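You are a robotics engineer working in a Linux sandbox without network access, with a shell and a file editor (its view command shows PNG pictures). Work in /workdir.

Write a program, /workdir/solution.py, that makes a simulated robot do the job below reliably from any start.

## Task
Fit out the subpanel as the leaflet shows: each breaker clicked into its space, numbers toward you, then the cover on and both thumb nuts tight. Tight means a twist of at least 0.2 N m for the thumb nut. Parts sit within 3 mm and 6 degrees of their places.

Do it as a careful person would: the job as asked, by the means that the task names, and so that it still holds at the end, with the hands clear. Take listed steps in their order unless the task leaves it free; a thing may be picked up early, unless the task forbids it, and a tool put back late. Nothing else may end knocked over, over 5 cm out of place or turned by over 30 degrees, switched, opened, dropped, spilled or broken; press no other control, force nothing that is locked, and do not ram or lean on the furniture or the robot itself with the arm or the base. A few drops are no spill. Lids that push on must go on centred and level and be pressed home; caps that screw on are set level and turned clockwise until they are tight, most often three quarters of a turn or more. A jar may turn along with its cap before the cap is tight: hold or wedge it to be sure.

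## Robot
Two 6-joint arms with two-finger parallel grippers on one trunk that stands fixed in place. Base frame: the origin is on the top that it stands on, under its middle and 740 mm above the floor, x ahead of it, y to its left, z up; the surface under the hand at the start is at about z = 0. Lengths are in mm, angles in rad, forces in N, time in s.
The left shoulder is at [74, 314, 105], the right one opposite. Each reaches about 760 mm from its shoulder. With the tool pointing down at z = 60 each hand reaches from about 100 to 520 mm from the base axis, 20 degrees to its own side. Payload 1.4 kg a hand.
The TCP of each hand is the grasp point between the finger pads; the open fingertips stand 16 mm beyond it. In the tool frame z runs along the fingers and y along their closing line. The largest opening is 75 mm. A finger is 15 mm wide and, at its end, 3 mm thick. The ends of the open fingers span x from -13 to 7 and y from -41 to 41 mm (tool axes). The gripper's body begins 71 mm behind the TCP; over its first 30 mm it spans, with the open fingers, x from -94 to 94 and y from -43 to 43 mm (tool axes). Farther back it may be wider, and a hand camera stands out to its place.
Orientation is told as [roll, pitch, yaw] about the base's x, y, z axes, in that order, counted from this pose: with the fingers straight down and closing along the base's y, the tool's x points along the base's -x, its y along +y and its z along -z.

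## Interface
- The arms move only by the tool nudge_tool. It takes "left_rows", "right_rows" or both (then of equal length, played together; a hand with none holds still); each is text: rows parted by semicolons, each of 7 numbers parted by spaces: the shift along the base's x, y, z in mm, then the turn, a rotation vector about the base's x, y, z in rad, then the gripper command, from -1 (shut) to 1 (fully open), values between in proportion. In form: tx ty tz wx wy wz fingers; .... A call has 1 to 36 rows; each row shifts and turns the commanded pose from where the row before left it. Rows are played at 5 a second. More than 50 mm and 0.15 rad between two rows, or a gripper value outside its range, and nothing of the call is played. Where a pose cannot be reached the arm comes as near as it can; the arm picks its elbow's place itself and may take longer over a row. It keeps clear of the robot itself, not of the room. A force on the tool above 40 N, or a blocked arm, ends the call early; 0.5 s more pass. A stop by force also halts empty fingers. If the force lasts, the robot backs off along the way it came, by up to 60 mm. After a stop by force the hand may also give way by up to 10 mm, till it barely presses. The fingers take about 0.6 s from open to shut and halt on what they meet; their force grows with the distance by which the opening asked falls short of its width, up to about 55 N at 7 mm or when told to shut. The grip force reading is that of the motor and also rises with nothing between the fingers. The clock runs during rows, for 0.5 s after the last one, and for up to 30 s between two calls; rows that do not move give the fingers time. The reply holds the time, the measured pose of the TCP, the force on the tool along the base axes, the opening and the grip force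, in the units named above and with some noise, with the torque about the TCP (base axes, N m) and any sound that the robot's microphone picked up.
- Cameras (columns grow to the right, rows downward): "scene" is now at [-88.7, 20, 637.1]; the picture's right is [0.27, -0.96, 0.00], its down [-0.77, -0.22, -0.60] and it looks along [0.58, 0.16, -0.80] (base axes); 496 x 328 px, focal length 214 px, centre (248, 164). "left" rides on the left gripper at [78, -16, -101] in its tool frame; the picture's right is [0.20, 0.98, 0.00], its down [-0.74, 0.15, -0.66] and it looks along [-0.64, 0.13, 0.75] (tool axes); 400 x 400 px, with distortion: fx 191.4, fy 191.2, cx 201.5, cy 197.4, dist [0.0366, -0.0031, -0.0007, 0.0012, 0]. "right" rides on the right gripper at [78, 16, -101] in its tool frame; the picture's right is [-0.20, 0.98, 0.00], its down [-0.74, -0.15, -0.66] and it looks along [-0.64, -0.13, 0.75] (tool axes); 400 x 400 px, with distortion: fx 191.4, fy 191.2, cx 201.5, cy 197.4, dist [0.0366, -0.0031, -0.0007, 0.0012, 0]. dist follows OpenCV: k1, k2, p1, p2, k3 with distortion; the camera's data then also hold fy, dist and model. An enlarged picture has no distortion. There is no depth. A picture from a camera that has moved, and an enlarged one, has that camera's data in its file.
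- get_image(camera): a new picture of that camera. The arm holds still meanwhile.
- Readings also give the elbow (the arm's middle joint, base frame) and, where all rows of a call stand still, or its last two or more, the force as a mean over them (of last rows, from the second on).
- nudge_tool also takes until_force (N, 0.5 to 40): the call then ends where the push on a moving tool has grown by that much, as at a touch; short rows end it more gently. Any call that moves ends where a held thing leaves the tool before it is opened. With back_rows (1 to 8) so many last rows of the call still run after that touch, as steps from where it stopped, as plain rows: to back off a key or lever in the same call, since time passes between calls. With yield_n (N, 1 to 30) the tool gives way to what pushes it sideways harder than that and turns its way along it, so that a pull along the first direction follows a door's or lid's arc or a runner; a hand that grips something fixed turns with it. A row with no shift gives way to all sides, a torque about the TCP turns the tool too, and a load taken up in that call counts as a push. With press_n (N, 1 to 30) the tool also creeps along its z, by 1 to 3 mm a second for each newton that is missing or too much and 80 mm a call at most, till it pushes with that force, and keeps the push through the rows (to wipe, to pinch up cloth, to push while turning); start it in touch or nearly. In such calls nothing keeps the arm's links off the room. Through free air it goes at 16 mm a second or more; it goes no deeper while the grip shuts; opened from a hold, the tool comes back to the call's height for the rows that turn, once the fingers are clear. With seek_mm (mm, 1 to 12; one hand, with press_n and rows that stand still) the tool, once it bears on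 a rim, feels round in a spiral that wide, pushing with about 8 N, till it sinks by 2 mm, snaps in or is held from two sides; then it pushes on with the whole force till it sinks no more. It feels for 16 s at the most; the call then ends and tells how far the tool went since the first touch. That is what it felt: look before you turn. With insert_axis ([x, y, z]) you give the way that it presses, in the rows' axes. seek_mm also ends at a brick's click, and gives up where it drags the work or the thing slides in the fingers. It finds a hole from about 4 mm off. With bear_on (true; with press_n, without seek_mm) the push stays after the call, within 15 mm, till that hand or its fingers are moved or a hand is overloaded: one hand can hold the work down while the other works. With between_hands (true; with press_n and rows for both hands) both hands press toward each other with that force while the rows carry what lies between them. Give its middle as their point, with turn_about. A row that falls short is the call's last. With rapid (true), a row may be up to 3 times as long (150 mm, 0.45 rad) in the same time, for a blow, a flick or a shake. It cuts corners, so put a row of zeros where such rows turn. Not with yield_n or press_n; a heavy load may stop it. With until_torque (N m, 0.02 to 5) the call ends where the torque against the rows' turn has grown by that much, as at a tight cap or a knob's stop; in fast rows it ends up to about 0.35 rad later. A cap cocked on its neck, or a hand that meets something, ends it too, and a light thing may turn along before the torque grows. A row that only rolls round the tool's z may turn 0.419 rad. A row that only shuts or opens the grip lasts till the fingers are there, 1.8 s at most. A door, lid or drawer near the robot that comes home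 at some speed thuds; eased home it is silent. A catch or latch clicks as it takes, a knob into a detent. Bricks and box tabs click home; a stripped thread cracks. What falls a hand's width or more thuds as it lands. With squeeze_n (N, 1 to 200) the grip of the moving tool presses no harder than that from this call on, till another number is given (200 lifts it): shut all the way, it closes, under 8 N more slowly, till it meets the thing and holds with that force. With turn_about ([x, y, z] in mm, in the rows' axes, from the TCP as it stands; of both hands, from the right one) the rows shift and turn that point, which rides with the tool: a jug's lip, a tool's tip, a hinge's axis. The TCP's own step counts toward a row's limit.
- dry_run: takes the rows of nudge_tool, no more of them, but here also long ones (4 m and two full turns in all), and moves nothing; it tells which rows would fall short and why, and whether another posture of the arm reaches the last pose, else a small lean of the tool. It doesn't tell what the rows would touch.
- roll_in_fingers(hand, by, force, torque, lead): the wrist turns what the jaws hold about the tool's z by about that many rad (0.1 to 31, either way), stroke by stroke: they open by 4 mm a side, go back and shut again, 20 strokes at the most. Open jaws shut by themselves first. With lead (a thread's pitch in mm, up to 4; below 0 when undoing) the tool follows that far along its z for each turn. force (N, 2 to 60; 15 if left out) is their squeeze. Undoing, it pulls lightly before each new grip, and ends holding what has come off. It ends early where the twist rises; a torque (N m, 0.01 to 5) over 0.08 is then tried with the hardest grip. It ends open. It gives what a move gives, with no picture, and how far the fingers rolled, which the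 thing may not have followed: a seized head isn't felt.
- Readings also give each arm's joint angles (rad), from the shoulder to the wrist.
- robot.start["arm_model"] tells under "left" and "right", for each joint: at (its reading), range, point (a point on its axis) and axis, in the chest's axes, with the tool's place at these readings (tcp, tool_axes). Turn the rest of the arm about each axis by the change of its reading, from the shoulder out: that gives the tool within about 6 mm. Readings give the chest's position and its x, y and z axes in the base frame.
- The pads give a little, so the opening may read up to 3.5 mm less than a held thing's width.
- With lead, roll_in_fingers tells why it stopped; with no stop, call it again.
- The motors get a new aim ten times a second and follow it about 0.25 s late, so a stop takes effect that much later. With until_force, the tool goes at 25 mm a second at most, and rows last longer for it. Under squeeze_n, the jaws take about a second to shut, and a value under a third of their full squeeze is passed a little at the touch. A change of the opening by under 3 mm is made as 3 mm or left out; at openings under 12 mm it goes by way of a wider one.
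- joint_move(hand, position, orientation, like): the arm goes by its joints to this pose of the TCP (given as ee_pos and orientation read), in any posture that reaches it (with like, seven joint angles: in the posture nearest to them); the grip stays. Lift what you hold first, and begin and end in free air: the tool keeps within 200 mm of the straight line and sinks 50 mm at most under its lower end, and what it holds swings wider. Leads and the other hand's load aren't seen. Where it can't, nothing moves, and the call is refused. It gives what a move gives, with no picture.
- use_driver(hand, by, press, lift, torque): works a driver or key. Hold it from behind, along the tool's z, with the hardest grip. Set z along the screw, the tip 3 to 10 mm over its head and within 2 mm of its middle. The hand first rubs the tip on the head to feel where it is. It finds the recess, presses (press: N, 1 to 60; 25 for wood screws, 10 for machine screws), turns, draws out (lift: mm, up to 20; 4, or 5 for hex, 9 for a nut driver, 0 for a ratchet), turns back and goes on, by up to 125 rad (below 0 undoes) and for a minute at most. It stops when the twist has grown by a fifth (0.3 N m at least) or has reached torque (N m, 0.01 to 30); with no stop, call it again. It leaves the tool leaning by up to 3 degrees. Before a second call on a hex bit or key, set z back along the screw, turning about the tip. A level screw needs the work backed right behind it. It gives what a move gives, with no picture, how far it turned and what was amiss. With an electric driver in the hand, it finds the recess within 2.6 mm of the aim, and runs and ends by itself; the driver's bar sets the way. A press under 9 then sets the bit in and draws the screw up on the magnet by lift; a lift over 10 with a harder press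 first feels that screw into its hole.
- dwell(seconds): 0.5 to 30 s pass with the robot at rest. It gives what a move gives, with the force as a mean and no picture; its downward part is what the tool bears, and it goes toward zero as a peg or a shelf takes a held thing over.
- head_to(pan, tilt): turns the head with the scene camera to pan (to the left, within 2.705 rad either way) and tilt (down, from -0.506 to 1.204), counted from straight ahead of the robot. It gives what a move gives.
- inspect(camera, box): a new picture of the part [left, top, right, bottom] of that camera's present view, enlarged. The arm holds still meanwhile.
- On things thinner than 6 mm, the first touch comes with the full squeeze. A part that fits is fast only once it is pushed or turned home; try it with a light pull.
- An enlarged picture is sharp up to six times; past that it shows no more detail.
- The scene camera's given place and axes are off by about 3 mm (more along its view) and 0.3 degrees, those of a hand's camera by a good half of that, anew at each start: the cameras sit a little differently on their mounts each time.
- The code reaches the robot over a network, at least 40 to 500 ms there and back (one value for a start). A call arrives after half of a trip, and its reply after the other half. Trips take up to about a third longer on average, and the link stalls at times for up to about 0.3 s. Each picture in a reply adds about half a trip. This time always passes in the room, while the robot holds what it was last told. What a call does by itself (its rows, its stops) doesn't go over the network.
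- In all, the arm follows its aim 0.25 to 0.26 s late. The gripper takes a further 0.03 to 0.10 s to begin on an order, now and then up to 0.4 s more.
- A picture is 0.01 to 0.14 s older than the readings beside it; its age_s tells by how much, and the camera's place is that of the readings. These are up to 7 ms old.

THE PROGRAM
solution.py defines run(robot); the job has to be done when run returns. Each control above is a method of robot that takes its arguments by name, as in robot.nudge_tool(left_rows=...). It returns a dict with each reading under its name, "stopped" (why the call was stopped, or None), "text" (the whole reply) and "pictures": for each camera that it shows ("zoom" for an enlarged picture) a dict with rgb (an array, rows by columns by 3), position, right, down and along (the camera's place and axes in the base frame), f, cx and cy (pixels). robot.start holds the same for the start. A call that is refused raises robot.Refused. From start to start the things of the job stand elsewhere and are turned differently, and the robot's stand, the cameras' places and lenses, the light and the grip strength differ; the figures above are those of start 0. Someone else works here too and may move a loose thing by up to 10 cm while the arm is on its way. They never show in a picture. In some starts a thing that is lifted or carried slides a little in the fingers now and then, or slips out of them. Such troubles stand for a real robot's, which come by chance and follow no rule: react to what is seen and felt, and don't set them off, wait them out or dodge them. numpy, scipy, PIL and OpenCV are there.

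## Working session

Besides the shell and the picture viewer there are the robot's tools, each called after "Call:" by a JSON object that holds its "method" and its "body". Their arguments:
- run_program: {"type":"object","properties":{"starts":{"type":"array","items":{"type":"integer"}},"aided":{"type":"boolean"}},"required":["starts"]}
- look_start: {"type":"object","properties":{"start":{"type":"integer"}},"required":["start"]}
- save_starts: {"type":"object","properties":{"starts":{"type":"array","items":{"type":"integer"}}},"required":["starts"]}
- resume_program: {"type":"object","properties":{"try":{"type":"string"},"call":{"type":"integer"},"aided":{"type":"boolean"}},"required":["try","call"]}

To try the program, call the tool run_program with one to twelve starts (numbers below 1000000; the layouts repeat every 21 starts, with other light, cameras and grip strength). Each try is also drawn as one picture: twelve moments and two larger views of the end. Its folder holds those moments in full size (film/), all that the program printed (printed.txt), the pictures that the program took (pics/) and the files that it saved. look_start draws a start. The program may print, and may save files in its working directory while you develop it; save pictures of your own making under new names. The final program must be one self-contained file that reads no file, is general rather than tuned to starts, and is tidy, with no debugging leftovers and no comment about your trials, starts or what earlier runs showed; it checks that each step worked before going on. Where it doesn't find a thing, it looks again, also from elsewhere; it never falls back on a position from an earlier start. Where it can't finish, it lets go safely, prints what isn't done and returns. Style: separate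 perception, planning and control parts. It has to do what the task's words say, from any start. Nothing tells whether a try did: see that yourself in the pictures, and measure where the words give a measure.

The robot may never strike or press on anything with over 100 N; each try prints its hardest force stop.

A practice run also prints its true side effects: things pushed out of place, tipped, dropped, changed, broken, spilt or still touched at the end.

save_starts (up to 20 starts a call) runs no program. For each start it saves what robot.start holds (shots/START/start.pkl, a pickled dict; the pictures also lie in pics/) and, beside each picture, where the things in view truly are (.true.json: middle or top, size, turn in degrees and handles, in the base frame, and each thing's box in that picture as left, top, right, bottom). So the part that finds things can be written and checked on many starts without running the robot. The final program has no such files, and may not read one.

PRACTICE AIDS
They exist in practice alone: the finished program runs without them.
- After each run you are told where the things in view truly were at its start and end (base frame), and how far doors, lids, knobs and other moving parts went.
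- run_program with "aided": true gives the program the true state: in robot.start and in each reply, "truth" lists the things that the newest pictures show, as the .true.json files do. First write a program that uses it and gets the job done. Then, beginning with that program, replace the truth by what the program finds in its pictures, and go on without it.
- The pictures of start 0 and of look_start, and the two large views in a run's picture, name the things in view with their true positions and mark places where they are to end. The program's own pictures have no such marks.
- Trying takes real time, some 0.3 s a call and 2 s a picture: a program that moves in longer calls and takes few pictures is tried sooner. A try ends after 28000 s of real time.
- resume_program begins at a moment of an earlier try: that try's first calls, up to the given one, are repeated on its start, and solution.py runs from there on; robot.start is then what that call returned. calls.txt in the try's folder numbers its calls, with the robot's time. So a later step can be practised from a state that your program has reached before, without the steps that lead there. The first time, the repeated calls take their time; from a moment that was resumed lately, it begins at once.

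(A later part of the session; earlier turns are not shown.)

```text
  height 3.7
  stroke 3 3.4 False 23.6 [ 0.3  4.7 14.2]
  stroke 4 6.9 False 24.7 [-0.1  4.4 14.4]
  stroke 5 10.3 False 23.6 [ 0.1  4.5 13.7]
nut 0.82 271 [ 0.1 -0.7  0.4  0.  -0.3 -0. ]
  height 2.5
  stroke 6 3.5 False 24.7 [ 0.2  4.5 13.1]
  stroke 7 6.9 False 23.6 [ 1.3  4.6 12.3]
  stroke 8 10.4 False 24.7 [ 1.1  4.6 11.3]
nut 0.83 242 [ 0.3 -1.2 -0.2  0.  -0.2 -0. ]
  height 0.6
  stroke 9 3.4 False 23.6 [ 1.2  4.7 11.2]
  stroke 10 4.4 True 23.9 [-1.3  0.5 12.4]
nut 0.82 259 [ 1.4 -0.8  0.3 -0.  -0.   0. ]
  height 0.3
=== clearing the hand  t=1445
Done.

start 12: the program ran to its end; ended at 444 s after 307 calls; force stops 0; side effects: none; picture: runs/028_start12/film.png
truly, at the start (base frame, mm): kitchen subpanel middle [364.0, 277.0, 45.0], turned -143.0 degrees; panel cover middle [661.0, 458.0, 11.0], turned -134.0 degrees; green double breaker middle [2.0, 188.0, 36.0], turned -125.0 degrees; red breaker middle [416.0, 510.0, 36.0], turned -140.0 degrees; blue breaker middle [137.0, -31.0, 36.0], turned -141.0 degrees; white breaker middle [460.0, 595.0, 36.0], turned -102.0 degrees; red breaker middle [185.0, 168.0, 36.0], turned -131.0 degrees; yellow breaker middle [590.0, 713.0, 36.0], turned -151.0 degrees; blue breaker middle [507.0, 680.0, 36.0], turned -125.0 degrees; thumb nut middle [265.0, 63.0, 8.0], turned -161.0 degrees; thumb nut middle [43.0, 89.0, 8.0], turned -142.0 degrees; subpanel leaflet middle [534.0, 25.0, 133.0], turned -122.0 degrees
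truly, at the end (base frame, mm): kitchen subpanel middle [364.0, 277.0, 45.0], turned -143.0 degrees; panel cover middle [661.0, 458.0, 11.0], turned -134.0 degrees; green double breaker middle [425.0, 323.0, 62.0], turned -143.0 degrees; red breaker middle [395.0, 300.0, 62.0], turned -144.0 degrees; blue breaker middle [374.0, 284.0, 62.0], turned -142.0 degrees; white breaker middle [294.0, 503.0, 12.0], turned 161.0 degrees; red breaker middle [153.0, 135.0, 12.0], turned 3.0 degrees; thumb nut middle [265.0, 63.0, 8.0], turned -161.0 degrees; thumb nut middle [43.0, 89.0, 8.0], turned -142.0 degrees; subpanel leaflet middle [534.0, 25.0, 133.0], turned -122.0 degrees
.3 None 
look white 0.84 390 True [-1.5 -3.1  0.2 -0.3  1.  -0.7]
   turned 0.67
move white A0.3 None 
grasp white [-0.9 -0.5 -3.1] [6.3 4.1 2.3]
lifted 43.5 [-8.9 -5.8 -4.2] lag [  1.6  29.2 -33.   20.9   6.5  -6.7]
in hand 0.84 324 [-0.7 -1.6  1.7  0.1  0.1 -0.1]
  off [0.2 1.3 0.7] [ 0.3 -0.4  0. ]
panel 0.79 352 [-0.4  1.6  1.8  0.5  0.   0.3]
in hand 0.26 120 [ 0.7  0.1  0.4 -0.2 -0.5  0.4]
in hand 0.83 135 [  1.7   0.3 -10.    0.2  -0.5   0.1]
panel 0.77 716 [ 0.8 -0.  -0.1  0.1 -0.4  0.1]
in hand 0.81 212 [-0.1 -0.1 -0.5  0.1 -0.4 -0.3]
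panel 0.77 627 [-0.4  0.   0.7  0.2 -0.1  0. ]
in hand 0.77 192 [ 0.  -0.1 -0.1 -0.1 -0.   0.1]
  aligned [ 1.3 -0.4 -1.5 -0.2 -0.3  0.1]
panel 0.76 645 [-0.2  0.7  0.6  0.2 -0.1  0. ]
in hand 0.79 189 [ 0.   0.1  0.   0.1  0.  -0. ]
  aligned [-0.2 -0.2  0.5  0.2  0.2  0.1]
  off [-0.3  1.3 11.1] [-0.  -1.3  0.1]
Trouble with the white breaker in space 5: it has slid in the fingers.
in hand 0.82 384 [ 0.1  0.   0.  -0.  -0.2 -0.1]
=== the white breaker in space 5  t=354
move white A0.2 None 
look white 0.87 411 True [-0.9 -0.8 -0.4 -0.3  1.1 -0.1]
   turned 0.68
move white A0.2 None 
grasp white [ 0.4  0.2 -1.7] [3.8 3.  1.9]
lifted 43.5 [ 0.5 -0.6 -3.8] lag [ -6.3 -22.8 -22.4  14.7  -7.  -10.4]
in hand 0.85 344 [ 0.4 -1.1  1.4  0.3  0.2 -0.1]
  off [-1.   1.3  0.4] [-0.2  0.   0.1]
   REPLY {'stopped': 'stopped in row 9 (left hand): the held thing left the tool', 'heard': 'thud'}
Trouble with the white breaker in space 5: it slipped out of the fingers.
=== the white breaker in space 5  t=377
found red [177. 163.] -133 [-1.  0.  0.]
found white [228. 654.] -43 [ 0. -1.  0.]
move white B1.7 [296.5 590.   38. ] 
look white 0.0 237 False [ 0.  0.  0.  0.  0. -0.]
Trouble with the white breaker in space 5: the white is no longer where it was.
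=== the white breaker in space 5  t=401
found white [589. 539.] 121 [0. 1. 0.]
Trouble with the white breaker in space 5: the white is out of reach.
=== the white breaker in space 5  t=434
Trouble with the white breaker in space 5: the white is out of reach.
=== the white breaker in space 5  t=437
Trouble with the white breaker in space 5: the white is out of reach.
=== the white breaker in space 5  t=439
Trouble with the white breaker in space 5: the white is out of reach.
=== clearing the hand  t=443
Not done: the white breaker in space 5, the red breaker in space 6, the yellow breaker in space 7, the blue breaker in space 8, the cover, the first thumb nut, the second thumb nut.

start 3: the program ran to its end; ended at 869 s after 499 calls; force stops 0; side effects: none; picture: runs/028_start3/film.png
truly, at the start (base frame, mm): kitchen subpanel middle [387.0, 176.0, 45.0], turned -134.0 degrees; panel cover middle [768.0, 300.0, 11.0], turned -147.0 degrees; green double breaker middle [139.0, -22.0, 36.0], turned -102.0 degrees; red breaker middle [460.0, 398.0, 36.0], turned -115.0 degrees; blue breaker middle [118.0, -188.0, 36.0], turned -166.0 degrees; white breaker middle [544.0, 341.0, 36.0], turned -114.0 degrees; red breaker middle [162.0, 100.0, 36.0], turned -138.0 degrees; yellow breaker middle [697.0, 540.0, 36.0], turned -130.0 degrees; blue breaker middle [556.0, 422.0, 36.0], turned -129.0 degrees; thumb nut middle [435.0, -98.0, 8.0], turned -147.0 degrees; thumb nut middle [334.0, -69.0, 8.0], turned -133.0 degrees; subpanel leaflet middle [587.0, -182.0, 133.0], turned -134.0 degrees
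truly, at the end (base frame, mm): kitchen subpanel middle [387.0, 176.0, 45.0], turned -134.0 degrees; panel cover middle [767.0, 303.0, 11.0], turned -147.0 degrees; green double breaker middle [440.0, 231.0, 62.0], turned -135.0 degrees; red breaker middle [360.0, 149.0, 62.0], turned -134.0 degrees; blue breaker middle [396.0, 185.0, 62.0], turned -135.0 degrees; white breaker middle [378.0, 167.0, 62.0], turned -134.0 degrees; red breaker middle [414.0, 204.0, 62.0], turned -135.0 degrees; yellow breaker middle [342.0, 131.0, 62.0], turned -134.0 degrees; blue breaker middle [325.0, 113.0, 62.0], turned -134.0 degrees; thumb nut middle [435.0, -98.0, 8.0], turned -147.0 degrees; thumb nut middle [334.0, -69.0, 8.0], turned -133.0 degrees
ag [ -0.  -63.    3.5] [-181.9  105.     0. ] 0.9000000000000002
  dragged 207.33908565021042 [ 8.5 -3.9  5.3]
look cover 0.08 541 False [  3.2  12.3   0.1  -0.    0.1 -17.6]
found cover [781. 288.] -147 
Trouble with the cover: the cover didn't follow the fingers.
=== the cover  t=672
look cover 0.78 565 True [  2.  -12.5   1.1   0.2   0.6   0.5]
   turned 0.67
drag [ -0.  -63.    3.5] [-181.9  105.     0. ] 0.9000000000000002
  dragged 206.9168875056733 [ 8.7 -3.6  5.1]
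look cover 0.08 538 False [  3.3  14.8   0.5   0.    0.1 -18.5]
found cover [788. 286.] -148 
Trouble with the cover: the cover didn't follow the fingers.
=== the cover  t=706
look cover 0.77 591 True [  5.3 -19.9  -0.1   0.1   0.4   1. ]
   turned 0.64
drag [  0.  -63.    3.5] [-181.9  105.     0. ] 0.9
  dragged 209.51262183513677 [ 7.6 -3.3  6. ]
look cover 0.08 599 False [-13.8  14.9   2.    0.1   0.1 -19.4]
found cover [785. 286.] -148 
Trouble with the cover: the cover didn't follow the fingers.
=== the cover  t=738
look cover 0.77 601 True [  3.3 -17.    2.3   0.3   0.7   1.7]
   turned 0.63
drag [  0.  -63.    3.5] [-181.9  105.     0. ] 0.9
  dragged 206.20129065699018 [ 8.1 -2.7  4.9]
look cover 0.08 550 False [  1.5  10.7   1.    0.1   0.1 -17.6]
found cover [786. 287.] -148 
Trouble with the cover: the cover didn't follow the fingers.
=== the cover  t=770
look cover 0.77 604 True [  4.2 -17.3   1.1   0.2   0.6   0.9]
   turned 0.69
drag [  0.  -63.    3.5] [-181.9  105.     0. ] 0.9
  dragged 203.37480252981626 [ 8.5 -4.1  6.3]
look cover 0.08 600 False [-16.4   9.8   0.8   0.    0.1 -17.4]
found cover [786. 286.] -147 
Trouble with the cover: the cover didn't follow the fingers.
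=== the cover  t=800
look cover 0.76 581 True [  3.4 -19.3   1.8   0.2   0.7   0.6]
   turned 0.63
drag [  0.  -63.    3.5] [-181.9  105.     0. ] 0.9
  dragged 204.72538334684208 [ 7.7 -2.7  5.7]
look cover 0.08 561 False [ -3.8  13.3   1.    0.    0.2 -17.6]
found cover [785. 288.] -147 
Trouble with the cover: the cover didn't follow the fingers.
=== the cover  t=831
look cover 0.77 600 True [  4.2 -18.5   1.8   0.2   0.6   1. ]
   turned 0.67
drag [  0.  -63.    3.5] [-181.9  105.     0. ] 0.8999999999999999
  dragged 203.41418236594924 [ 7.8 -2.4  5.6]
look cover 0.08 555 False [  0.3   5.6   0.1  -0.    0.1 -16.8]
found cover [784. 289.] -147 
Trouble with the cover: the cover didn't follow the fingers.
=== clearing the hand  t=865
Not done: the cover, the first thumb nut, the second thumb nut.

start 6: the program ran to its end; ended at 1308 s after 663 calls; force stops 0; side effects: none; picture: runs/028_start6/film.png
truly, at the start (base frame, mm): kitchen subpanel middle [438.0, 165.0, 45.0], turned -137.0 degrees; panel cover middle [817.0, 321.0, 11.0], turned -140.0 degrees; green double breaker middle [94.0, 44.0, 36.0], turned -141.0 degrees; red breaker middle [570.0, 363.0, 36.0], turned -139.0 degrees; blue breaker middle [122.0, -64.0, 36.0], turned -124.0 degrees; white breaker middle [472.0, 463.0, 36.0], turned -157.0 degrees; red breaker middle [179.0, 109.0, 36.0], turned -108.0 degrees; yellow breaker middle [740.0, 546.0, 36.0], turned -119.0 degrees; blue breaker middle [638.0, 457.0, 36.0], turned -149.0 degrees; thumb nut middle [300.0, 17.0, 8.0], turned -118.0 degrees; thumb nut middle [296.0, -67.0, 8.0], turned -137.0 degrees; subpanel leaflet middle [558.0, -124.0, 133.0], turned -124.0 degrees
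truly, at the end (base frame, mm): kitchen subpanel middle [438.0, 166.0, 45.0], turned -137.0 degrees; panel cover middle [436.0, 166.0, 85.0], turned -137.0 degrees; green double breaker middle [494.0, 217.0, 62.0], turned -137.0 degrees; red breaker middle [410.0, 140.0, 62.0], turned -137.0 degrees; blue breaker middle [447.0, 174.0, 62.0], turned -138.0 degrees; white breaker middle [429.0, 157.0, 62.0], turned -137.0 degrees; red breaker middle [466.0, 191.0, 62.0], turned -137.0 degrees; yellow breaker middle [391.0, 122.0, 62.0], turned -138.0 degrees; blue breaker middle [373.0, 105.0, 62.0], turned -136.0 degrees; thumb nut middle [470.0, 290.0, 85.0], turned 13.0 degrees; thumb nut middle [423.0, 56.0, 85.0], turned 5.0 degrees; subpanel leaflet middle [558.0, -124.0, 133.0], turned -124.0 degrees
0.1  0.2  0.2] [ 1.4 -1.1  2.2]
  started [ 0.2  0.4 -2.6]
nut 0.75 256 [-0.2 -0.4 -1.2 -0.4  0.1  0. ]
  height 4.8
  stroke 0 3.5 False 24.8 [ 2.3 -1.  12.9]
  stroke 1 6.9 False 23.8 [ 1.  -1.5 15.8]
  stroke 2 10.4 False 24.8 [ 2.5 -0.3 14.5]
nut 0.79 272 [ 0.1 -0.8 -0.3 -0.3 -0.   0.1]
  height 2.9
  stroke 3 3.5 False 24.0 [ 1.2 -1.8 12.6]
  stroke 4 6.9 False 24.8 [ 2.2 -0.9 13.1]
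  stroke 5 10.4 False 24.0 [ 1.  -1.7 13.5]
nut 0.78 256 [-0.7 -1.6 -0.1 -0.4  0.1  0.1]
  height 1.2
  stroke 6 3.5 False 24.6 [ 0.1 -2.1 13.1]
  stroke 7 7.0 False 24.1 [ 3.1 -1.  11.6]
  stroke 8 10.3 False 24.3 [ 2.4 -1.2 11.9]
nut 0.75 253 [-1.4 -1.9 -0.2 -0.4  0.1 -0. ]
  height -0.2
  stroke 9 3.5 False 24.0 [ 0.5 -2.3 11.7]
  stroke 10 3.9 True 24.8 [-3.8  0.5 12.3]
nut 0.84 259 [ 0.9 -0.1 -1.4 -0.5 -0.1  0. ]
  height -1.4
=== the second thumb nut  t=966
move nut A0.2 None 
look nut 0.84 202 True [ 0.1 -0.8  0.2 -0.1  0.1  3.5]
move nut A0.2 None 
grasp nut [ 0.3 -0.5  1.6] [-0.6 -1.   1.3]
lifted 24.3 [-0.1  0.  -2.8] lag [ -4.6 -26.7 -22.   13.7   6.3  -9.5]
in hand 0.78 194 [ 0.6 -2.2 -0.7 -0.1 -0.  -0.8]
  off [-0.3  2.3 -2.3] [ 0.1  0.1 -0.8]
panel 0.71 597 [ 0.8 -0.8  1.  -0.2 -0.3 -0.1]
in hand 0.84 39 [-0.2  0.   0.  -0.2 -0.1 -0. ]
panel 0.74 576 [ 1.5 -0.5  0.8 -0.2 -0.3  0.1]
in hand 0.86 39 [-0.  -0.1  0.  -0.3  0.1 -0. ]
  aligned [-2.6  0.8  5.  -0.2  0.9 -0.2]
panel 0.73 555 [ 1.6 -0.4  0.6  0.1 -0.3  0.2]
in hand 0.86 39 [-0.  -0.  -0.1 -0.1 -0.  -0. ]
  aligned [ 0.3  0.3  0.3 -0.5 -0.3 -0.2]
in hand 0.84 195 [0.1 0.  0.  0.3 0.3 0.1]
stud 0.74 73 [-1.  -0.3  0.   0.  -0.   0. ]
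  down [-0.4 -0.1 -0.4 -0.1 -0.   0.2] [ 6.3 -5.5  2.9]
  started [ 2.   1.3 -1.9]
nut 0.78 257 [-0.6 -1.1  0.4 -0.3  0.  -0.1]
  height 6.4
  stroke 0 3.5 False 24.4 [ 0.9 -1.5 10.7]
  stroke 1 6.9 False 24.0 [ 1.9 -2.1  9. ]
  stroke 2 10.4 False 24.4 [ 1.8 -1.7 13. ]
nut 0.73 262 [-0.6 -1.  -0.5 -0.3 -0.  -0.1]
  height 4.3
  stroke 3 3.4 False 24.8 [ 1.8 -1.3 11.4]
  stroke 4 6.9 False 23.8 [ 1.4 -1.4 11.1]
  stroke 5 10.4 False 24.4 [ 1.1 -1.6 10. ]
nut 0.78 255 [-0.3 -0.6  0.4 -0.2 -0.1 -0. ]
  height 3.0
  stroke 6 3.5 False 24.8 [ 1.3 -1.7  9.5]
  stroke 7 6.9 False 24.0 [ 1.3 -1.7  8.7]
  stroke 8 10.4 False 24.4 [ 0.8 -1.5  9.4]
nut 0.84 261 [-0.  -0.8  0.1 -0.2 -0.1  0. ]
  height 1.4
  stroke 9 3.4 False 24.0 [ 2.7 -2.4 10.3]
  stroke 10 3.4 True 24.8 [-0.4  1.7 12.7]
nut 0.76 225 [ 0.1 -0.6 -0.  -0.1  0.  -0. ]
  height 0.9
=== clearing the hand  t=1305
Done.

start 8: the program ran to its end; ended at 1609 s after 721 calls; force stops 0; side effects: none; picture: runs/028_start8/film.png
truly, at the start (base frame, mm): kitchen subpanel middle [403.0, 216.0, 45.0], turned -128.0 degrees; panel cover middle [790.0, 345.0, 11.0], turned -148.0 degrees; green double breaker middle [162.0, -12.0, 36.0], turned -143.0 degrees; red breaker middle [517.0, 424.0, 36.0], turned -134.0 degrees; blue breaker middle [88.0, 71.0, 36.0], turned -160.0 degrees; white breaker middle [582.0, 473.0, 36.0], turned -142.0 degrees; red breaker middle [251.0, 14.0, 36.0], turned -129.0 degrees; yellow breaker middle [658.0, 580.0, 36.0], turned -158.0 degrees; blue breaker middle [658.0, 489.0, 36.0], turned -133.0 degrees; thumb nut middle [431.0, -1.0, 8.0], turned -160.0 degrees; thumb nut middle [224.0, -56.0, 8.0], turned -120.0 degrees; subpanel leaflet middle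 [589.0, -133.0, 133.0], turned -140.0 degrees
truly, at the end (base frame, mm): kitchen subpanel middle [403.0, 216.0, 45.0], turned -128.0 degrees; panel cover middle [402.0, 217.0, 84.0], turned -128.0 degrees; green double breaker middle [450.0, 276.0, 62.0], turned -128.0 degrees; red breaker middle [380.0, 186.0, 62.0], turned -128.0 degrees; blue breaker middle [411.0, 226.0, 62.0], turned -128.0 degrees; white breaker middle [395.0, 206.0, 62.0], turned -128.0 degrees; red breaker middle [426.0, 246.0, 62.0], turned -128.0 degrees; yellow breaker middle [364.0, 166.0, 62.0], turned -128.0 degrees; blue breaker middle [348.0, 146.0, 62.0], turned -128.0 degrees; thumb nut middle [406.0, 106.0, 85.0], turned -5.0 degrees; thumb nut middle [414.0, 344.0, 85.0], turned 106.0 degrees; subpanel leaflet middle [589.0, -133.0, 133.0], turned -140.0 degrees
 -0.3  0.1 -0. ]
  height 4.1
  stroke 0 3.5 False 24.2 [ 1.7 -1.2 14.7]
  stroke 1 6.9 False 24.5 [ 0.5 -1.9 15. ]
  stroke 2 10.4 False 24.5 [ 1.7 -0.4 16.3]
nut 0.74 230 [-0.2 -1.6  0.5 -0.5 -0.1  0. ]
  height 2.9
  stroke 3 3.5 False 24.2 [ 1.3 -1.3 15. ]
  stroke 4 6.9 False 24.7 [ 2.  -0.6 15.8]
  stroke 5 10.4 False 23.8 [ 1.7 -1.  18.3]
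nut 0.73 224 [ 0.8 -0.8 -0.1 -0.4 -0.3  0. ]
  height 1.1
  stroke 6 3.5 False 24.7 [ 1.6 -1.  18.9]
  stroke 7 6.9 False 23.8 [ 1.  -1.6 20.3]
  stroke 8 10.4 False 24.7 [ 1.4 -1.4 20.8]
nut 0.75 215 [ 1.3 -0.9 -1.5 -0.4 -0.3 -0. ]
  height -1.5
  stroke 9 3.4 False 23.8 [ 1.  -1.4 22.3]
   REPLY {'stopped': 'stopped in row 23 (left hand): the held thing left the tool'}
  stroke 11 5.8 False 0.0 [ 1.4 -0.5 26.8]
nut 0.76 241 [ 0.6 -0.9 -0.8 -0.4 -0.1  0. ]
  height -0.8
  stroke 12 0.1 True 24.0 [-2.3  0.5 11.9]
nut 0.74 235 [ 0.4 -0.8 -0.9 -0.3 -0.2  0. ]
  height -0.9
=== the second thumb nut  t=1249
move nut B0.2 None 
look nut 0.9 189 True [-1.7 -1.5  1.3 -0.5 -0.  -3.6]
move nut B0.2 None 
grasp nut [ 0.8 -0.5  2. ] [-2.9  1.1  2.1]
lifted 24.7 [-7.4  5.4 -3. ] lag [ -4.7  21.9 -17.3  11.2  -6.2   6.6]
   still moving [-2.9 -1.   0.2]
in hand 0.88 193 [ 1.6 -1.4 -0.4 -0.1  0.1 -0.8]
  off [-1.8  1.1 -1.4] [-0.1  0.1 -0.8]
panel 0.73 413 [-1.2 -2.3  1.6 -0.3  0.  -0.1]
in hand 0.88 42 [ 0.7  0.6 -0.7 -0.4  0.1  0. ]
panel 0.72 400 [ 0.3 -1.5  1.3 -0.1 -0.1  0.2]
in hand 0.89 42 [ 0.   0.   0.  -0.2  0.  -0. ]
  aligned [-0.1 -0.8  1.  -0.2  0.1 -0.6]
in hand 0.8 197 [-0.1  0.4  0.3  0.1 -0.2 -0.2]
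stud 0.78 70 [-0.2  0.5 -0.  -0.  -0.  -0. ]
  down [-0.8 -0.4 -0.2 -0.   0.2 -0.1] [-0.9  0.3  1.7]
  started [ 0.5  1.2 -2.6]
nut 0.84 245 [ 0.1 -1.2 -0.7 -0.3  0.  -0. ]
  height 5.3
  stroke 0 3.5 False 25.0 [ 2.2 -2.5 12.3]
  stroke 1 6.9 False 24.0 [ 2.3 -2.6 13. ]
  stroke 2 10.4 False 24.7 [ 2.3 -2.3 13.9]
nut 0.84 245 [ 0.7 -1.3  0.  -0.3  0.1 -0. ]
  height 3.6
  stroke 3 3.5 False 24.0 [ 2.3 -2.7 12.7]
  stroke 4 6.9 False 24.7 [ 2.4 -2.7 13.7]
  stroke 5 10.4 False 24.0 [ 2.4 -2.6 14.3]
nut 0.81 239 [ 1.2 -0.6  0.1 -0.2 -0.1 -0. ]
  height 2.1
  stroke 6 3.4 False 24.7 [ 2.3 -2.6 13.5]
  stroke 7 6.9 False 24.0 [ 1.  -2.6 14.5]
  stroke 8 10.4 False 24.7 [ 1.5 -2.3 12.2]
nut 0.88 226 [ 0.4 -1.1 -0.3 -0.4 -0.  -0. ]
  height 0.2
  stroke 9 3.4 False 24.0 [-0.1 -2.4 13.2]
  stroke 10 4.2 True 23.8 [-0.9  3.4 13.9]
nut 0.83 244 [ 1.5 -1.4  0.2 -0.3  0.  -0.1]
  height 0.2
=== clearing the hand  t=1606
Done.

start 9: the program ran to its end; ended at 914 s after 511 calls; force stops 0; side effects: none; picture: runs/028_start9/film.png
truly, at the start (base frame, mm): kitchen subpanel middle [404.0, 246.0, 45.0], turned -134.0 degrees; panel cover middle [773.0, 384.0, 11.0], turned -144.0 degrees; green double breaker middle [80.0, 77.0, 36.0], turned -120.0 degrees; red breaker middle [537.0, 428.0, 36.0], turned -126.0 degrees; blue breaker middle [134.0, -23.0, 36.0], turned -115.0 degrees; white breaker middle [523.0, 544.0, 36.0], turned -102.0 degrees; red breaker middle [219.0, 109.0, 36.0], turned -135.0 degrees; yellow breaker middle [678.0, 590.0, 36.0], turned -147.0 degrees; blue breaker middle [626.0, 558.0, 36.0], turned -150.0 degrees; thumb nut middle [213.0, 47.0, 8.0], turned -172.0 degrees; thumb nut middle [297.0, 55.0, 8.0], turned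 -166.0 degrees; subpanel leaflet middle [531.0, -41.0, 133.0], turned -142.0 degrees
truly, at the end (base frame, mm): kitchen subpanel middle [404.0, 246.0, 45.0], turned -134.0 degrees; panel cover middle [779.0, 376.0, 11.0], turned -144.0 degrees; green double breaker middle [456.0, 302.0, 62.0], turned -134.0 degrees; red breaker middle [377.0, 219.0, 62.0], turned -135.0 degrees; blue breaker middle [412.0, 256.0, 62.0], turned -134.0 degrees; white breaker middle [395.0, 237.0, 62.0], turned -134.0 degrees; red breaker middle [430.0, 274.0, 62.0], turned -134.0 degrees; yellow breaker middle [360.0, 201.0, 62.0], turned -134.0 degrees; blue breaker middle [342.0, 182.0, 62.0], turned -134.0 degrees; thumb nut middle [221.0, -9.0, 8.0], turned -174.0 degrees; thumb nut middle [297.0, 55.0, 8.0], turned -166.0 degrees
] 0.9
  dragged 201.82268684263127 [ 7.8 -2.8  6.7]
look cover 0.08 580 False [-10.8   2.5   0.4   0.    0.1 -15. ]
found cover [774. 382.] -144 
Trouble with the cover: the cover didn't follow the fingers.
=== the cover  t=709
look cover 0.77 588 True [ 4.  -7.2 -0.   0.   0.6  0.3]
   turned 0.7
   still moving [-0.2 -1.2  5.3]
drag [  0.  -63.    3.5] [-181.9  105.     0. ] 0.8999999999999999
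  dragged 202.86794317700534 [ 7.6 -3.4  7.2]
look cover 0.08 580 False [-10.2   7.4   0.5   0.    0.2 -16. ]
found cover [776. 379.] -144 
Trouble with the cover: the cover didn't follow the fingers.
=== the cover  t=744
look cover 0.76 598 True [ 3.2 -7.2  1.6  0.1  0.8  0.4]
   turned 0.68
drag [ -0.  -63.    3.5] [-181.9  105.     0. ] 0.9
  dragged 201.82125865409458 [ 7.6 -3.5  7.1]
look cover 0.08 602 False [-17.8   8.4   0.8  -0.    0.1 -15.7]
found cover [777. 378.] -144 
Trouble with the cover: the cover didn't follow the fingers.
=== the cover  t=775
look cover 0.75 595 True [ 4.  -7.2 -0.2  0.   0.6  0.5]
   turned 0.68
   still moving [ 0.1 -1.1  3.9]
drag [ -0.  -63.    3.5] [-181.9  105.     0. ] 0.9
  dragged 201.5242398764496 [ 7.3 -3.3  7.6]
look cover 0.08 603 False [-17.6   8.5   0.8   0.    0.1 -16.9]
found cover [778. 376.] -144 
Trouble with the cover: the cover didn't follow the fingers.
=== the cover  t=810
look cover 0.75 600 True [ 3.  -6.3  0.9  0.   0.7  0.5]
   turned 0.67
drag [ -0.  -63.    3.5] [-181.9  105.     0. ] 0.9
  dragged 202.49174334848138 [ 8.  -3.4  7.4]
look cover 0.09 604 False [-22.7   6.    1.6   0.1   0.2 -14.5]
found cover [780. 375.] -144 
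Trouble with the cover: the cover didn't follow the fingers.
=== the cover  t=842
   still moving [ 1.3 -0.8  5.4]
look cover 0.78 587 True [ 3.2 -7.5  1.2  0.1  0.7  0.7]
   turned 0.69
drag [ -0.  -63.    3.5] [-181.9  105.     0. ] 0.9
  dragged 201.5863336305919 [ 6.3 -3.1  6.9]
look cover 0.08 612 False [-17.4   4.6   1.4   0.1   0.1 -15.5]
found cover [778. 376.] -144 
Trouble with the cover: the cover didn't follow the fingers.
=== the cover  t=876
look cover 0.77 590 True [ 4.2 -5.9 -0.1  0.1  0.6  0.3]
   turned 0.7
drag [  0.  -63.    3.5] [-181.9  105.     0. ] 0.9000000000000002
  dragged 199.1862742902348 [ 6.7 -3.2  6.6]
look cover 0.07 590 False [-11.1   7.5   0.6   0.    0.1 -16.6]
found cover [781. 372.] -144 
Trouble with the cover: the cover didn't follow the fingers.
=== clearing the hand  t=910
Not done: the cover, the first thumb nut, the second thumb nut.

start 11: the program ran to its end; ended at 312 s after 198 calls; force stops 0; side effects: none; picture: runs/028_start11/film.png
truly, at the start (base frame, mm): kitchen subpanel middle [360.0, 270.0, 45.0], turned -140.0 degrees; panel cover middle [784.0, 344.0, 11.0], turned -149.0 degrees; green double breaker middle [149.0, 0.0, 36.0], turned -140.0 degrees; red breaker middle [489.0, 481.0, 36.0], turned -142.0 degrees; blue breaker middle [85.0, -84.0, 36.0], turned -148.0 degrees; white breaker middle [590.0, 499.0, 36.0], turned -131.0 degrees; red breaker middle [250.0, 106.0, 36.0], turned -136.0 degrees; yellow breaker middle [602.0, 623.0, 36.0], turned -159.0 degrees; blue breaker middle [683.0, 534.0, 36.0], turned -160.0 degrees; thumb nut middle [195.0, 84.0, 8.0], turned -161.0 degrees; thumb nut middle [233.0, 50.0, 8.0], turned -119.0 degrees; subpanel leaflet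 middle [503.0, -38.0, 133.0], turned -155.0 degrees
truly, at the end (base frame, mm): kitchen subpanel middle [360.0, 270.0, 45.0], turned -140.0 degrees; panel cover middle [784.0, 344.0, 11.0], turned -149.0 degrees; green double breaker middle [419.0, 319.0, 62.0], turned -140.0 degrees; red breaker middle [489.0, 481.0, 36.0], turned -142.0 degrees; blue breaker middle [370.0, 278.0, 62.0], turned -140.0 degrees; white breaker middle [264.0, 220.0, 67.0], turned -142.0 degrees; red breaker middle [389.0, 295.0, 62.0], turned -139.0 degrees; thumb nut middle [195.0, 84.0, 8.0], turned -161.0 degrees; thumb nut middle [233.0, 50.0, 8.0], turned -119.0 degrees
hand 0.83 102 [ 0.1 -0.3  0.1 -0.2 -0.1  0.1]
panel 0.78 663 [ 1.3 -1.4 -0.4 -0.1 -0.1 -0.1]
in hand 0.76 188 [-0.2  0.2  0.   0.2  0.3  0.2]
panel 0.78 666 [ 1.4 -1.4 -0.1  0.  -0.2 -0. ]
in hand 0.75 167 [ 0.1  0.2  0.   0.1 -0.1 -0.1]
  aligned [-0.3  0.5 -0.5  0.3 -0.1 -0. ]
  off [-0.1 -0.9 -0. ] [-0.6  0.   0.2]
  down [-1.6  0.2  2.5  0.2  0.3 -0. ] [2.9 0.3 8.2]
  press 15 -0.5 [-5.3 -0.  44.8] [-0.8  0.7 13.6]
   REPLY {'heard': 'snap'}
  press 21 -0.5 [-4.9 -0.3 43.1] [ 2.7 -0.5 21.5]
=== the white breaker in space 5  t=189
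move white A0.6 [332. 562.   0.] 
look white 0.84 316 True [-7.  -5.9  0.4 -0.4  0.6 -0.3]
   turned 0.69
move white A0.6 [360. 534.   0.] 
grasp white [ 0.7  0.5 -5.3] [-5.  -2.  -1.5]
grasp white [ 2.   0.8 -0.8] [-3.5 -1.5  2.1]
lifted 43.4 [-8.2 -2.  -3.5] lag [ -6.7  35.9 -47.9  30.1   8.7   2.2]
in hand 0.74 336 [-0.   1.2  1.1  0.3  0.1  0.5]
in hand 0.79 320 [ 0.1  0.   0.   0.  -0.1  0.1]
move white A0.2 None 
look white 0.88 407 True [-2.3 -4.3  0.3 -1.1  0.6 -0.3]
   turned 0.7
move white A0.2 None 
grasp white [ 1.   1.5 -0.3] [-0.1  1.2  2.7]
lifted 43.5 [ 0.1  0.2 -4. ] lag [  2.6 -25.  -24.6  19.    7.4   3.4]
in hand 0.82 332 [ 2.4  1.3  0.4  0.3 -0.6 -0. ]
  off [-0.7 -0.9 -0.4] [-0.4 -0.5 -0.1]
panel 0.84 407 [-0.4  0.  -0.4 -0.2  0.1 -0. ]
in hand 0.3 105 [-1.3 -0.3  0.3 -0.5  0.6  0.3]
in hand 0.81 122 [ -2.2  -0.2 -10.9  -0.3   2.9   0.6]
   REPLY {'stopped': 'stopped in row 12 (left hand): the held thing left the tool', 'heard': 'thud'}
Trouble with the white breaker in space 5: it slipped out of the fingers.
=== the white breaker in space 5  t=260
found white [633. 555.] -60 [-1.  0.  0.]
Trouble with the white breaker in space 5: the white is out of reach.
=== the white breaker in space 5  t=295
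Trouble with the white breaker in space 5: the white is out of reach.
=== the white breaker in space 5  t=297
Trouble with the white breaker in space 5: the white is out of reach.
=== the white breaker in space 5  t=300
Trouble with the white breaker in space 5: the white is out of reach.
=== the white breaker in space 5  t=302
Trouble with the white breaker in space 5: the white is out of reach.
=== the white breaker in space 5  t=304
Trouble with the white breaker in space 5: the white is out of reach.
=== clearing the hand  t=309
Not done: the white breaker in space 5, the red breaker in space 6, the yellow breaker in space 7, the blue breaker in space 8, the cover, the first thumb nut, the second thumb nut.

start 13: the program ran to its end; ended at 1375 s after 698 calls; force stops 0; side effects: none; picture: runs/028_start13/film.png
truly, at the start (base frame, mm): kitchen subpanel middle [394.0, 137.0, 45.0], turned -142.0 degrees; panel cover middle [752.0, 340.0, 11.0], turned -136.0 degrees; green double breaker middle [116.0, -20.0, 36.0], turned -151.0 degrees; red breaker middle [553.0, 282.0, 36.0], turned -129.0 degrees; blue breaker middle [86.0, -146.0, 36.0], turned -116.0 degrees; white breaker middle [452.0, 410.0, 36.0], turned -101.0 degrees; red breaker middle [136.0, 81.0, 36.0], turned -116.0 degrees; yellow breaker middle [565.0, 449.0, 36.0], turned -127.0 degrees; blue breaker middle [621.0, 496.0, 36.0], turned -141.0 degrees; thumb nut middle [222.0, -42.0, 8.0], turned -147.0 degrees; thumb nut middle [209.0, 12.0, 8.0], turned -157.0 degrees; subpanel leaflet middle [672.0, -70.0, 133.0], turned -135.0 degrees
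truly, at the end (base frame, mm): kitchen subpanel middle [393.0, 137.0, 45.0], turned -142.0 degrees; panel cover middle [393.0, 138.0, 85.0], turned -142.0 degrees; green double breaker middle [453.0, 184.0, 62.0], turned -142.0 degrees; red breaker middle [363.0, 113.0, 62.0], turned -142.0 degrees; blue breaker middle [403.0, 145.0, 62.0], turned -142.0 degrees; white breaker middle [383.0, 129.0, 62.0], turned -142.0 degrees; red breaker middle [423.0, 161.0, 62.0], turned -142.0 degrees; yellow breaker middle [343.0, 98.0, 62.0], turned -142.0 degrees; blue breaker middle [324.0, 82.0, 62.0], turned -142.0 degrees; thumb nut middle [370.0, 29.0, 85.0], turned 50.0 degrees; thumb nut middle [434.0, 259.0, 85.0], turned 0.0 degrees; subpanel leaflet middle [672.0, -70.0, 133.0], turned -135.0 degrees
.3 -0.4 -0.3 -0.1 -0.1  0.1]
in hand 0.9 161 [-0.1  0.1 -0.2  0.2  0.   0. ]
stud 0.82 53 [ 0.2  0.6 -0.  -0.  -0.  -0. ]
  down [-0.1 -0.1 -0.1  0.  -0.   0.1] [ 7.8 -1.1  3.6]
  started [-1.6  2.7 -1.8]
nut 0.77 234 [ 1.  -0.4 -2.2 -0.7  0.1 -0. ]
  height 3.8
  stroke 0 3.6 False 23.9 [ 0.8  4.5 13.5]
  stroke 1 7.1 False 24.2 [-2.3  2.  14.7]
  stroke 2 10.7 False 24.6 [-2.6  2.4 15.4]
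nut 0.77 229 [ 0.3 -1.5  0.2 -0.6 -0.   0. ]
  height 2.3
  stroke 3 3.6 False 23.9 [-3.3  1.5 16.2]
  stroke 4 7.1 False 24.2 [-2.8  1.3 15.3]
  stroke 5 10.7 False 24.6 [-2.8  1.5 15.5]
nut 0.77 225 [ 0.2 -1.6  0.2 -0.6  0.  -0. ]
  height 0.8
  stroke 6 3.6 False 23.9 [-2.8  1.5 12.9]
  stroke 7 7.1 False 24.1 [-2.5  1.3 12.5]
  stroke 8 10.7 False 24.6 [-2.4  1.8 16.6]
nut 0.79 223 [ 0.8 -1.2 -1.1 -0.6 -0.1  0. ]
  height -1.1
  stroke 9 2.9 True 23.7 [-3.5  2.1 13.6]
nut 0.81 236 [ 0.4 -1.5 -1.4 -0.6 -0.1  0. ]
  height -1.4
=== the second thumb nut  t=1014
move nut A0.2 None 
look nut 0.83 206 True [ 6.8 -0.9  1.9 -0.   0.2 -4.8]
   still moving [ 1.2 -2.8 -0.2]
move nut A0.2 None 
grasp nut [ 0.5 -1.4  5.4] [-0.2  0.6  1.9]
lifted 25.1 [-0.7  0.8 -2.8] lag [ -2.5 -21.3 -21.8  13.4 -10.    8.9]
in hand 0.92 145 [-2.9 -0.9 -0.5 -3.  -0.6  0.1]
  off [ 2.9  0.3 -5.1] [ 3.3  0.9 -0.8]
panel 0.72 381 [-0.2 -1.   1.2  0.   0.   0.1]
in hand 0.91 34 [-0.7 -0.4  0.3  0.3 -0.1  0. ]
panel 0.73 369 [ 0.2 -0.4  1.7  0.1  0.   0.1]
in hand 0.87 35 [-0.2 -0.  -0.2  0.1 -0.  -0. ]
  aligned [ 0.4 -1.1 -0.6  0.2 -0.  -0. ]
in hand 0.94 151 [-0.1  0.1  0.   0.7  1.1  0. ]
stud 0.66 58 [ 0.3  0.8 -0.  -0.   0.  -0. ]
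  down [ 0.1 -0.4 -2.7 -0.4 -0.1  0. ] [0.9 0.3 4.7]
  started [-2.2  2.8 -2.8]
nut 0.75 244 [-0.3 -0.7 -0.8 -0.2  0.2  0. ]
  height 5.2
  stroke 0 3.5 False 24.6 [ 0.5  5.1 16.2]
  stroke 1 6.9 False 23.9 [-0.9  4.5 13.7]
  stroke 2 10.4 False 24.6 [1.2 4.5 9.2]
nut 0.79 242 [ 0.1 -0.6  0.2 -0.2  0.1 -0. ]
  height 3.7
  stroke 3 3.5 False 23.8 [ 0.4  4.7 14.2]
  stroke 4 6.9 False 24.6 [-0.5  4.5 13.4]
  stroke 5 10.3 False 23.7 [ 0.1  4.5 13.6]
nut 0.79 227 [ 0.2 -0.7 -0.1 -0.2  0.  -0. ]
  height 1.9
  stroke 6 3.5 False 24.8 [ 0.3  4.3 12.9]
  stroke 7 6.9 False 23.7 [ 0.3  4.3 13.4]
  stroke 8 10.4 False 24.6 [-0.2  4.5  8.6]
nut 0.79 245 [-0.2 -0.8  0.  -0.3  0.2 -0. ]
  height 0.3
  stroke 9 3.5 False 23.7 [ 0.3  4.2 12.8]
  stroke 10 3.9 True 24.6 [-1.4 -0.4 14.2]
nut 0.86 239 [ 0.2 -1.1 -0.3 -0.3  0.1 -0.1]
  height -0.3
=== clearing the hand  t=1372
Done.

start 15: the program ran to its end; ended at 1426 s after 745 calls; force stops 0; side effects: none; picture: runs/028_start15/film.png
truly, at the start (base frame, mm): kitchen subpanel middle [359.0, 339.0, 45.0], turned -142.0 degrees; panel cover middle [725.0, 440.0, 11.0], turned -134.0 degrees; green double breaker middle [114.0, 136.0, 36.0], turned -149.0 degrees; red breaker middle [515.0, 492.0, 36.0], turned -139.0 degrees; blue breaker middle [147.0, 11.0, 36.0], turned -151.0 degrees; white breaker middle [423.0, 559.0, 36.0], turned -129.0 degrees; red breaker middle [233.0, 176.0, 36.0], turned -120.0 degrees; yellow breaker middle [569.0, 679.0, 36.0], turned -141.0 degrees; blue breaker middle [622.0, 562.0, 36.0], turned -162.0 degrees; thumb nut middle [331.0, 49.0, 8.0], turned -141.0 degrees; thumb nut middle [213.0, 76.0, 8.0], turned -165.0 degrees; subpanel leaflet middle [615.0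, 37.0, 133.0], turned -136.0 degrees
truly, at the end (base frame, mm): kitchen subpanel middle [359.0, 339.0, 45.0], turned -142.0 degrees; panel cover middle [360.0, 338.0, 85.0], turned -142.0 degrees; red breaker middle [329.0, 315.0, 62.0], turned -142.0 degrees; blue breaker middle [369.0, 346.0, 62.0], turned -142.0 degrees; white breaker middle [349.0, 331.0, 62.0], turned -141.0 degrees; red breaker middle [389.0, 362.0, 62.0], turned -142.0 degrees; yellow breaker middle [309.0, 299.0, 62.0], turned -141.0 degrees; blue breaker middle [289.0, 284.0, 62.0], turned -141.0 degrees; thumb nut middle [335.0, 231.0, 85.0], turned -45.0 degrees; thumb nut middle [401.0, 460.0, 85.0], turned 7.0 degrees; subpanel leaflet middle [615.0, 37.0, 133.0], turned -136.0 degrees
-1.5 -1.2 -3.2  0.1 -0.3  0.1]
in hand 0.87 155 [-0.1  0.3  0.  -0.5  0.5 -0.2]
stud 0.73 73 [ 0.   0.2 -0.   0.   0.   0. ]
  down [ 1.9 -2.4  4.7 -0.4 -0.3 -0. ] [1.9 0.4 9.5]
  started [ 0.9 -0.1 -3.7]
nut 0.83 232 [ 1.9 -1.5 -0.8 -0.5  0.1  0. ]
  height 5.2
  stroke 0 3.5 False 24.6 [ 0.5  2.3 11.5]
  stroke 1 6.9 False 23.9 [-0.2 -0.1 12.7]
  stroke 2 10.4 False 24.8 [-0.4  0.2 12.2]
nut 0.79 236 [ 2.  -1.6 -0.  -0.4  0.  -0. ]
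  height 3.5
  stroke 3 3.5 False 23.9 [-0.5  0.2 12.7]
  stroke 4 6.9 False 24.8 [-0.4  0.  11.3]
  stroke 5 10.4 False 23.9 [ 0.1  0.5 10. ]
nut 0.77 234 [ 1.5 -2.9 -0.2 -0.6  0.   0. ]
  height 1.7
  stroke 6 3.5 False 24.8 [0.4 1.6 7.9]
  stroke 7 6.9 False 23.7 [0.5 3.1 8.6]
  stroke 8 10.4 False 24.8 [ 0.3  3.  11.5]
nut 0.76 251 [ 2.   0.6  0.5 -0.3  0.1  0. ]
  height 0.6
  stroke 9 3.5 False 23.9 [0.2 2.4 9.9]
  stroke 10 5.0 True 23.7 [-4.5  0.1 11. ]
nut 0.75 222 [ 1.8 -1.8 -0.5 -0.5  0.1  0. ]
  height -0.5
=== the second thumb nut  t=1106
move nut A0.2 None 
look nut 0.78 193 True [ 2.9 -4.6  0.  -0.5  0.9  2.9]
move nut A0.2 None 
grasp nut [-1.2  1.3  0.5] [-2.7  3.6 -0.5]
lifted 24.1 [ 0.   1.2 -2.6] lag [  5.5 -21.9 -22.1  14.5  -9.    5.6]
in hand 0.9 159 [-1.  -0.2  0.  -0.1  1.1  0.5]
  off [0.4 0.1 0. ] [-0.6  1.   0.5]
panel 0.65 495 [ 2.7 -0.6 -0.9 -0.1 -0.8  0.2]
in hand 0.89 40 [-0.4 -0.   0.  -0.4  0.3  0. ]
panel 0.6 466 [ 1.5 -0.3 -1.4 -0.2 -0.5  0.4]
in hand 0.91 40 [ 0.1 -0.3 -0.  -0.4  0.3 -0. ]
  aligned [ 1.4 -0.7  1.9  0.   0.  -0.2]
in hand 0.92 156 [ 0.2  0.2 -0.   0.3 -0.2  0. ]
stud 0.82 64 [ 1.4 -1.1 -0.   0.   0.   0. ]
  down [ 2.6 -2.9  6.7  0.2 -0.1 -0.1] [3.  0.5 5.4]
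  started [ 3.7  2.9 -0.4]
nut 0.84 242 [ 3.6 -1.4 -1.  -0.3 -0.4  0. ]
  height 5.0
  stroke 0 3.5 False 24.8 [ 4.9  1.9 13.3]
  stroke 1 6.9 False 23.9 [ 3.9  1.2 12.5]
  stroke 2 10.4 False 24.8 [ 4.4  1.2 12.6]
nut 0.74 277 [ 3.2 -1.9  0.  -0.3 -0.2  0. ]
  height 3.4
  stroke 3 3.5 False 23.7 [ 5.3  2.4 12.9]
  stroke 4 6.9 False 24.8 [ 4.4  1.2 12.5]
  stroke 5 10.4 False 23.9 [ 4.9  1.9 12.5]
nut 0.88 251 [ 3.9 -1.5 -0.2 -0.4 -0.4 -0. ]
  height 1.5
  stroke 6 3.5 False 24.8 [ 5.   1.8 11.8]
  stroke 7 6.9 False 23.9 [ 4.3  1.6 11.8]
  stroke 8 10.4 False 24.8 [ 4.9  2.  11.6]
nut 0.83 257 [ 3.3 -1.8 -0.1 -0.3 -0.3 -0. ]
  height -0.1
  stroke 9 3.5 False 23.7 [ 5.2  1.9 12.1]
  stroke 10 5.8 True 23.7 [ 2.4  2.9 12.6]
nut 0.77 243 [ 3.2 -1.8 -0.8 -0.3 -0.3 -0. ]
  height -0.8
=== clearing the hand  t=1424
Done.

start 18: the program ran to its end; ended at 885 s after 908 calls; force stops 0; side effects: none; picture: runs/028_start18/film.png
truly, at the start (base frame, mm): kitchen subpanel middle [392.0, 181.0, 45.0], turned -131.0 degrees; panel cover middle [753.0, 175.0, 11.0], turned -145.0 degrees; green double breaker middle [111.0, 18.0, 36.0], turned -126.0 degrees; red breaker middle [489.0, 428.0, 36.0], turned -175.0 degrees; blue breaker middle [163.0, -200.0, 36.0], turned -118.0 degrees; white breaker middle [587.0, 396.0, 36.0], turned -142.0 degrees; red breaker middle [173.0, 85.0, 36.0], turned -163.0 degrees; yellow breaker middle [628.0, 557.0, 36.0], turned -111.0 degrees; blue breaker middle [562.0, 511.0, 36.0], turned -127.0 degrees; thumb nut middle [410.0, -60.0, 8.0], turned -174.0 degrees; thumb nut middle [236.0, -27.0, 8.0], turned -134.0 degrees; subpanel leaflet middle [512.0, -190.0, 133.0], turned -126.0 degrees
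truly, at the end (base frame, mm): kitchen subpanel middle [392.0, 181.0, 45.0], turned -131.0 degrees; panel cover middle [753.0, 175.0, 11.0], turned -145.0 degrees; green double breaker middle [443.0, 238.0, 62.0], turned -132.0 degrees; red breaker middle [367.0, 153.0, 62.0], turned -131.0 degrees; blue breaker middle [401.0, 191.0, 62.0], turned -132.0 degrees; white breaker middle [384.0, 172.0, 62.0], turned -131.0 degrees; red breaker middle [417.0, 210.0, 62.0], turned -131.0 degrees; yellow breaker middle [327.0, 110.0, 57.0], turned -102.0 degrees; blue breaker middle [562.0, 511.0, 36.0], turned -127.0 degrees; thumb nut middle [410.0, -60.0, 8.0], turned -174.0 degrees; thumb nut middle [236.0, -27.0, 8.0], turned -134.0 degrees; subpanel leaflet middle [512.0, -190.0, 133.0], turned -126.0 degrees
2 -0.2 -0.1  0.2  0.1]
panel 0.79 667 [ 2.2 -0.1  0.1 -0.1  0.1 -0.3]
in hand 0.78 178 [-0.   0.2  0.   0.3  0.  -0.2]
panel 0.76 642 [-1.3 -0.8  0.7  0.   0.   0.2]
in hand 0.7 160 [-0.  -0.1  0.1 -0.   0.1  0. ]
  aligned [ 3.6  0.6 -1.6 -0.4  0.1 -0.5]
panel 0.78 649 [-1.4 -0.8  0.9  0.   0.1  0.2]
in hand 0.75 158 [ 0.  -0.   0.1 -0.   0.   0.1]
  aligned [ 0.2 -0.1 -0.  -0.2  0.2  0.1]
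  off [-0.9 -1.1 -3.1] [-0.1  0.6  0.2]
  down [ 0.1 -0.1 -1.   0.1  0.   0.2] [ 0.2 -1.8  5.6]
  press 15 -0.5 [-3.5 -0.8 41.3] [-0.8  1.   9.8]
   REPLY {'heard': 'snap'}
  press 21 -0.5 [-2.9 -0.4 39.2] [ 0.8  0.1 19.6]
=== the yellow breaker in space 7  t=386
move yellow B0.9 [388. 506.   0.] 
look yellow 0.77 259 True [ 1.4  6.7 -2.1  0.5  0.2 -1.6]
   turned 0.71
move yellow B1.0 [388. 506.   0.] 
look yellow 0.73 293 True [ 0.1 -2.2 -1.   0.2 -0.   0.4]
   turned 0.67
move yellow B1.0 [388. 506.   0.] 
grasp yellow [1.9 1.5 7.9] [3.8 2.3 1.4]
lifted 23.9 [-1.5 -2.  -4.2] lag [ -0.2 -10.3 -44.5  24.6  -0.8 -11.6]
in hand 0.89 149 [ 0.3 -2.4 -1.2  0.4 -0.6  2. ]
in hand 0.92 171 [-0.  -0.2 -0.2 -0.4  0.2  0. ]
move yellow A0.2 None 
look yellow 0.87 401 True [-2.2  0.1 -3.6 -0.4  0.4 -1.7]
   turned 0.68
move yellow A0.2 None 
grasp yellow [-0.2  0.4 -0.7] [ 0.2 -0.1  1.8]
lifted 43.2 [ 0.  -0.6 -4.3] lag [  3.3 -19.4 -21.3   5.7  -6.3   4.8]
in hand 0.82 339 [ 1.4  1.3  0.2  0.3 -0.4  0. ]
  off [-0.8 -1.1  0.1] [-0.2 -0.5 -0.1]
panel 0.78 455 [-0.3 -0.2  0.2 -0.2  0.1  0.2]
in hand 0.8 106 [-0.1 -0.1  0.  -0.1  0.2  0. ]
   REPLY {'stopped': 'stopped in row 15 (left hand): the held thing left the tool'}
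Trouble with the yellow breaker in space 7: it slipped out of the fingers.
=== the yellow breaker in space 7  t=458
Trouble with the yellow breaker in space 7: no yellow is in sight.
=== the yellow breaker in space 7  t=530
Trouble with the yellow breaker in space 7: no yellow is in sight.
=== the yellow breaker in space 7  t=600
Trouble with the yellow breaker in space 7: no yellow is in sight.
=== the yellow breaker in space 7  t=671
Trouble with the yellow breaker in space 7: no yellow is in sight.
=== the yellow breaker in space 7  t=740
Trouble with the yellow breaker in space 7: no yellow is in sight.
=== the yellow breaker in space 7  t=810
Trouble with the yellow breaker in space 7: no yellow is in sight.
=== clearing the hand  t=881
Not done: the yellow breaker in space 7, the blue breaker in space 8, the cover, the first thumb nut, the second thumb nut.
```

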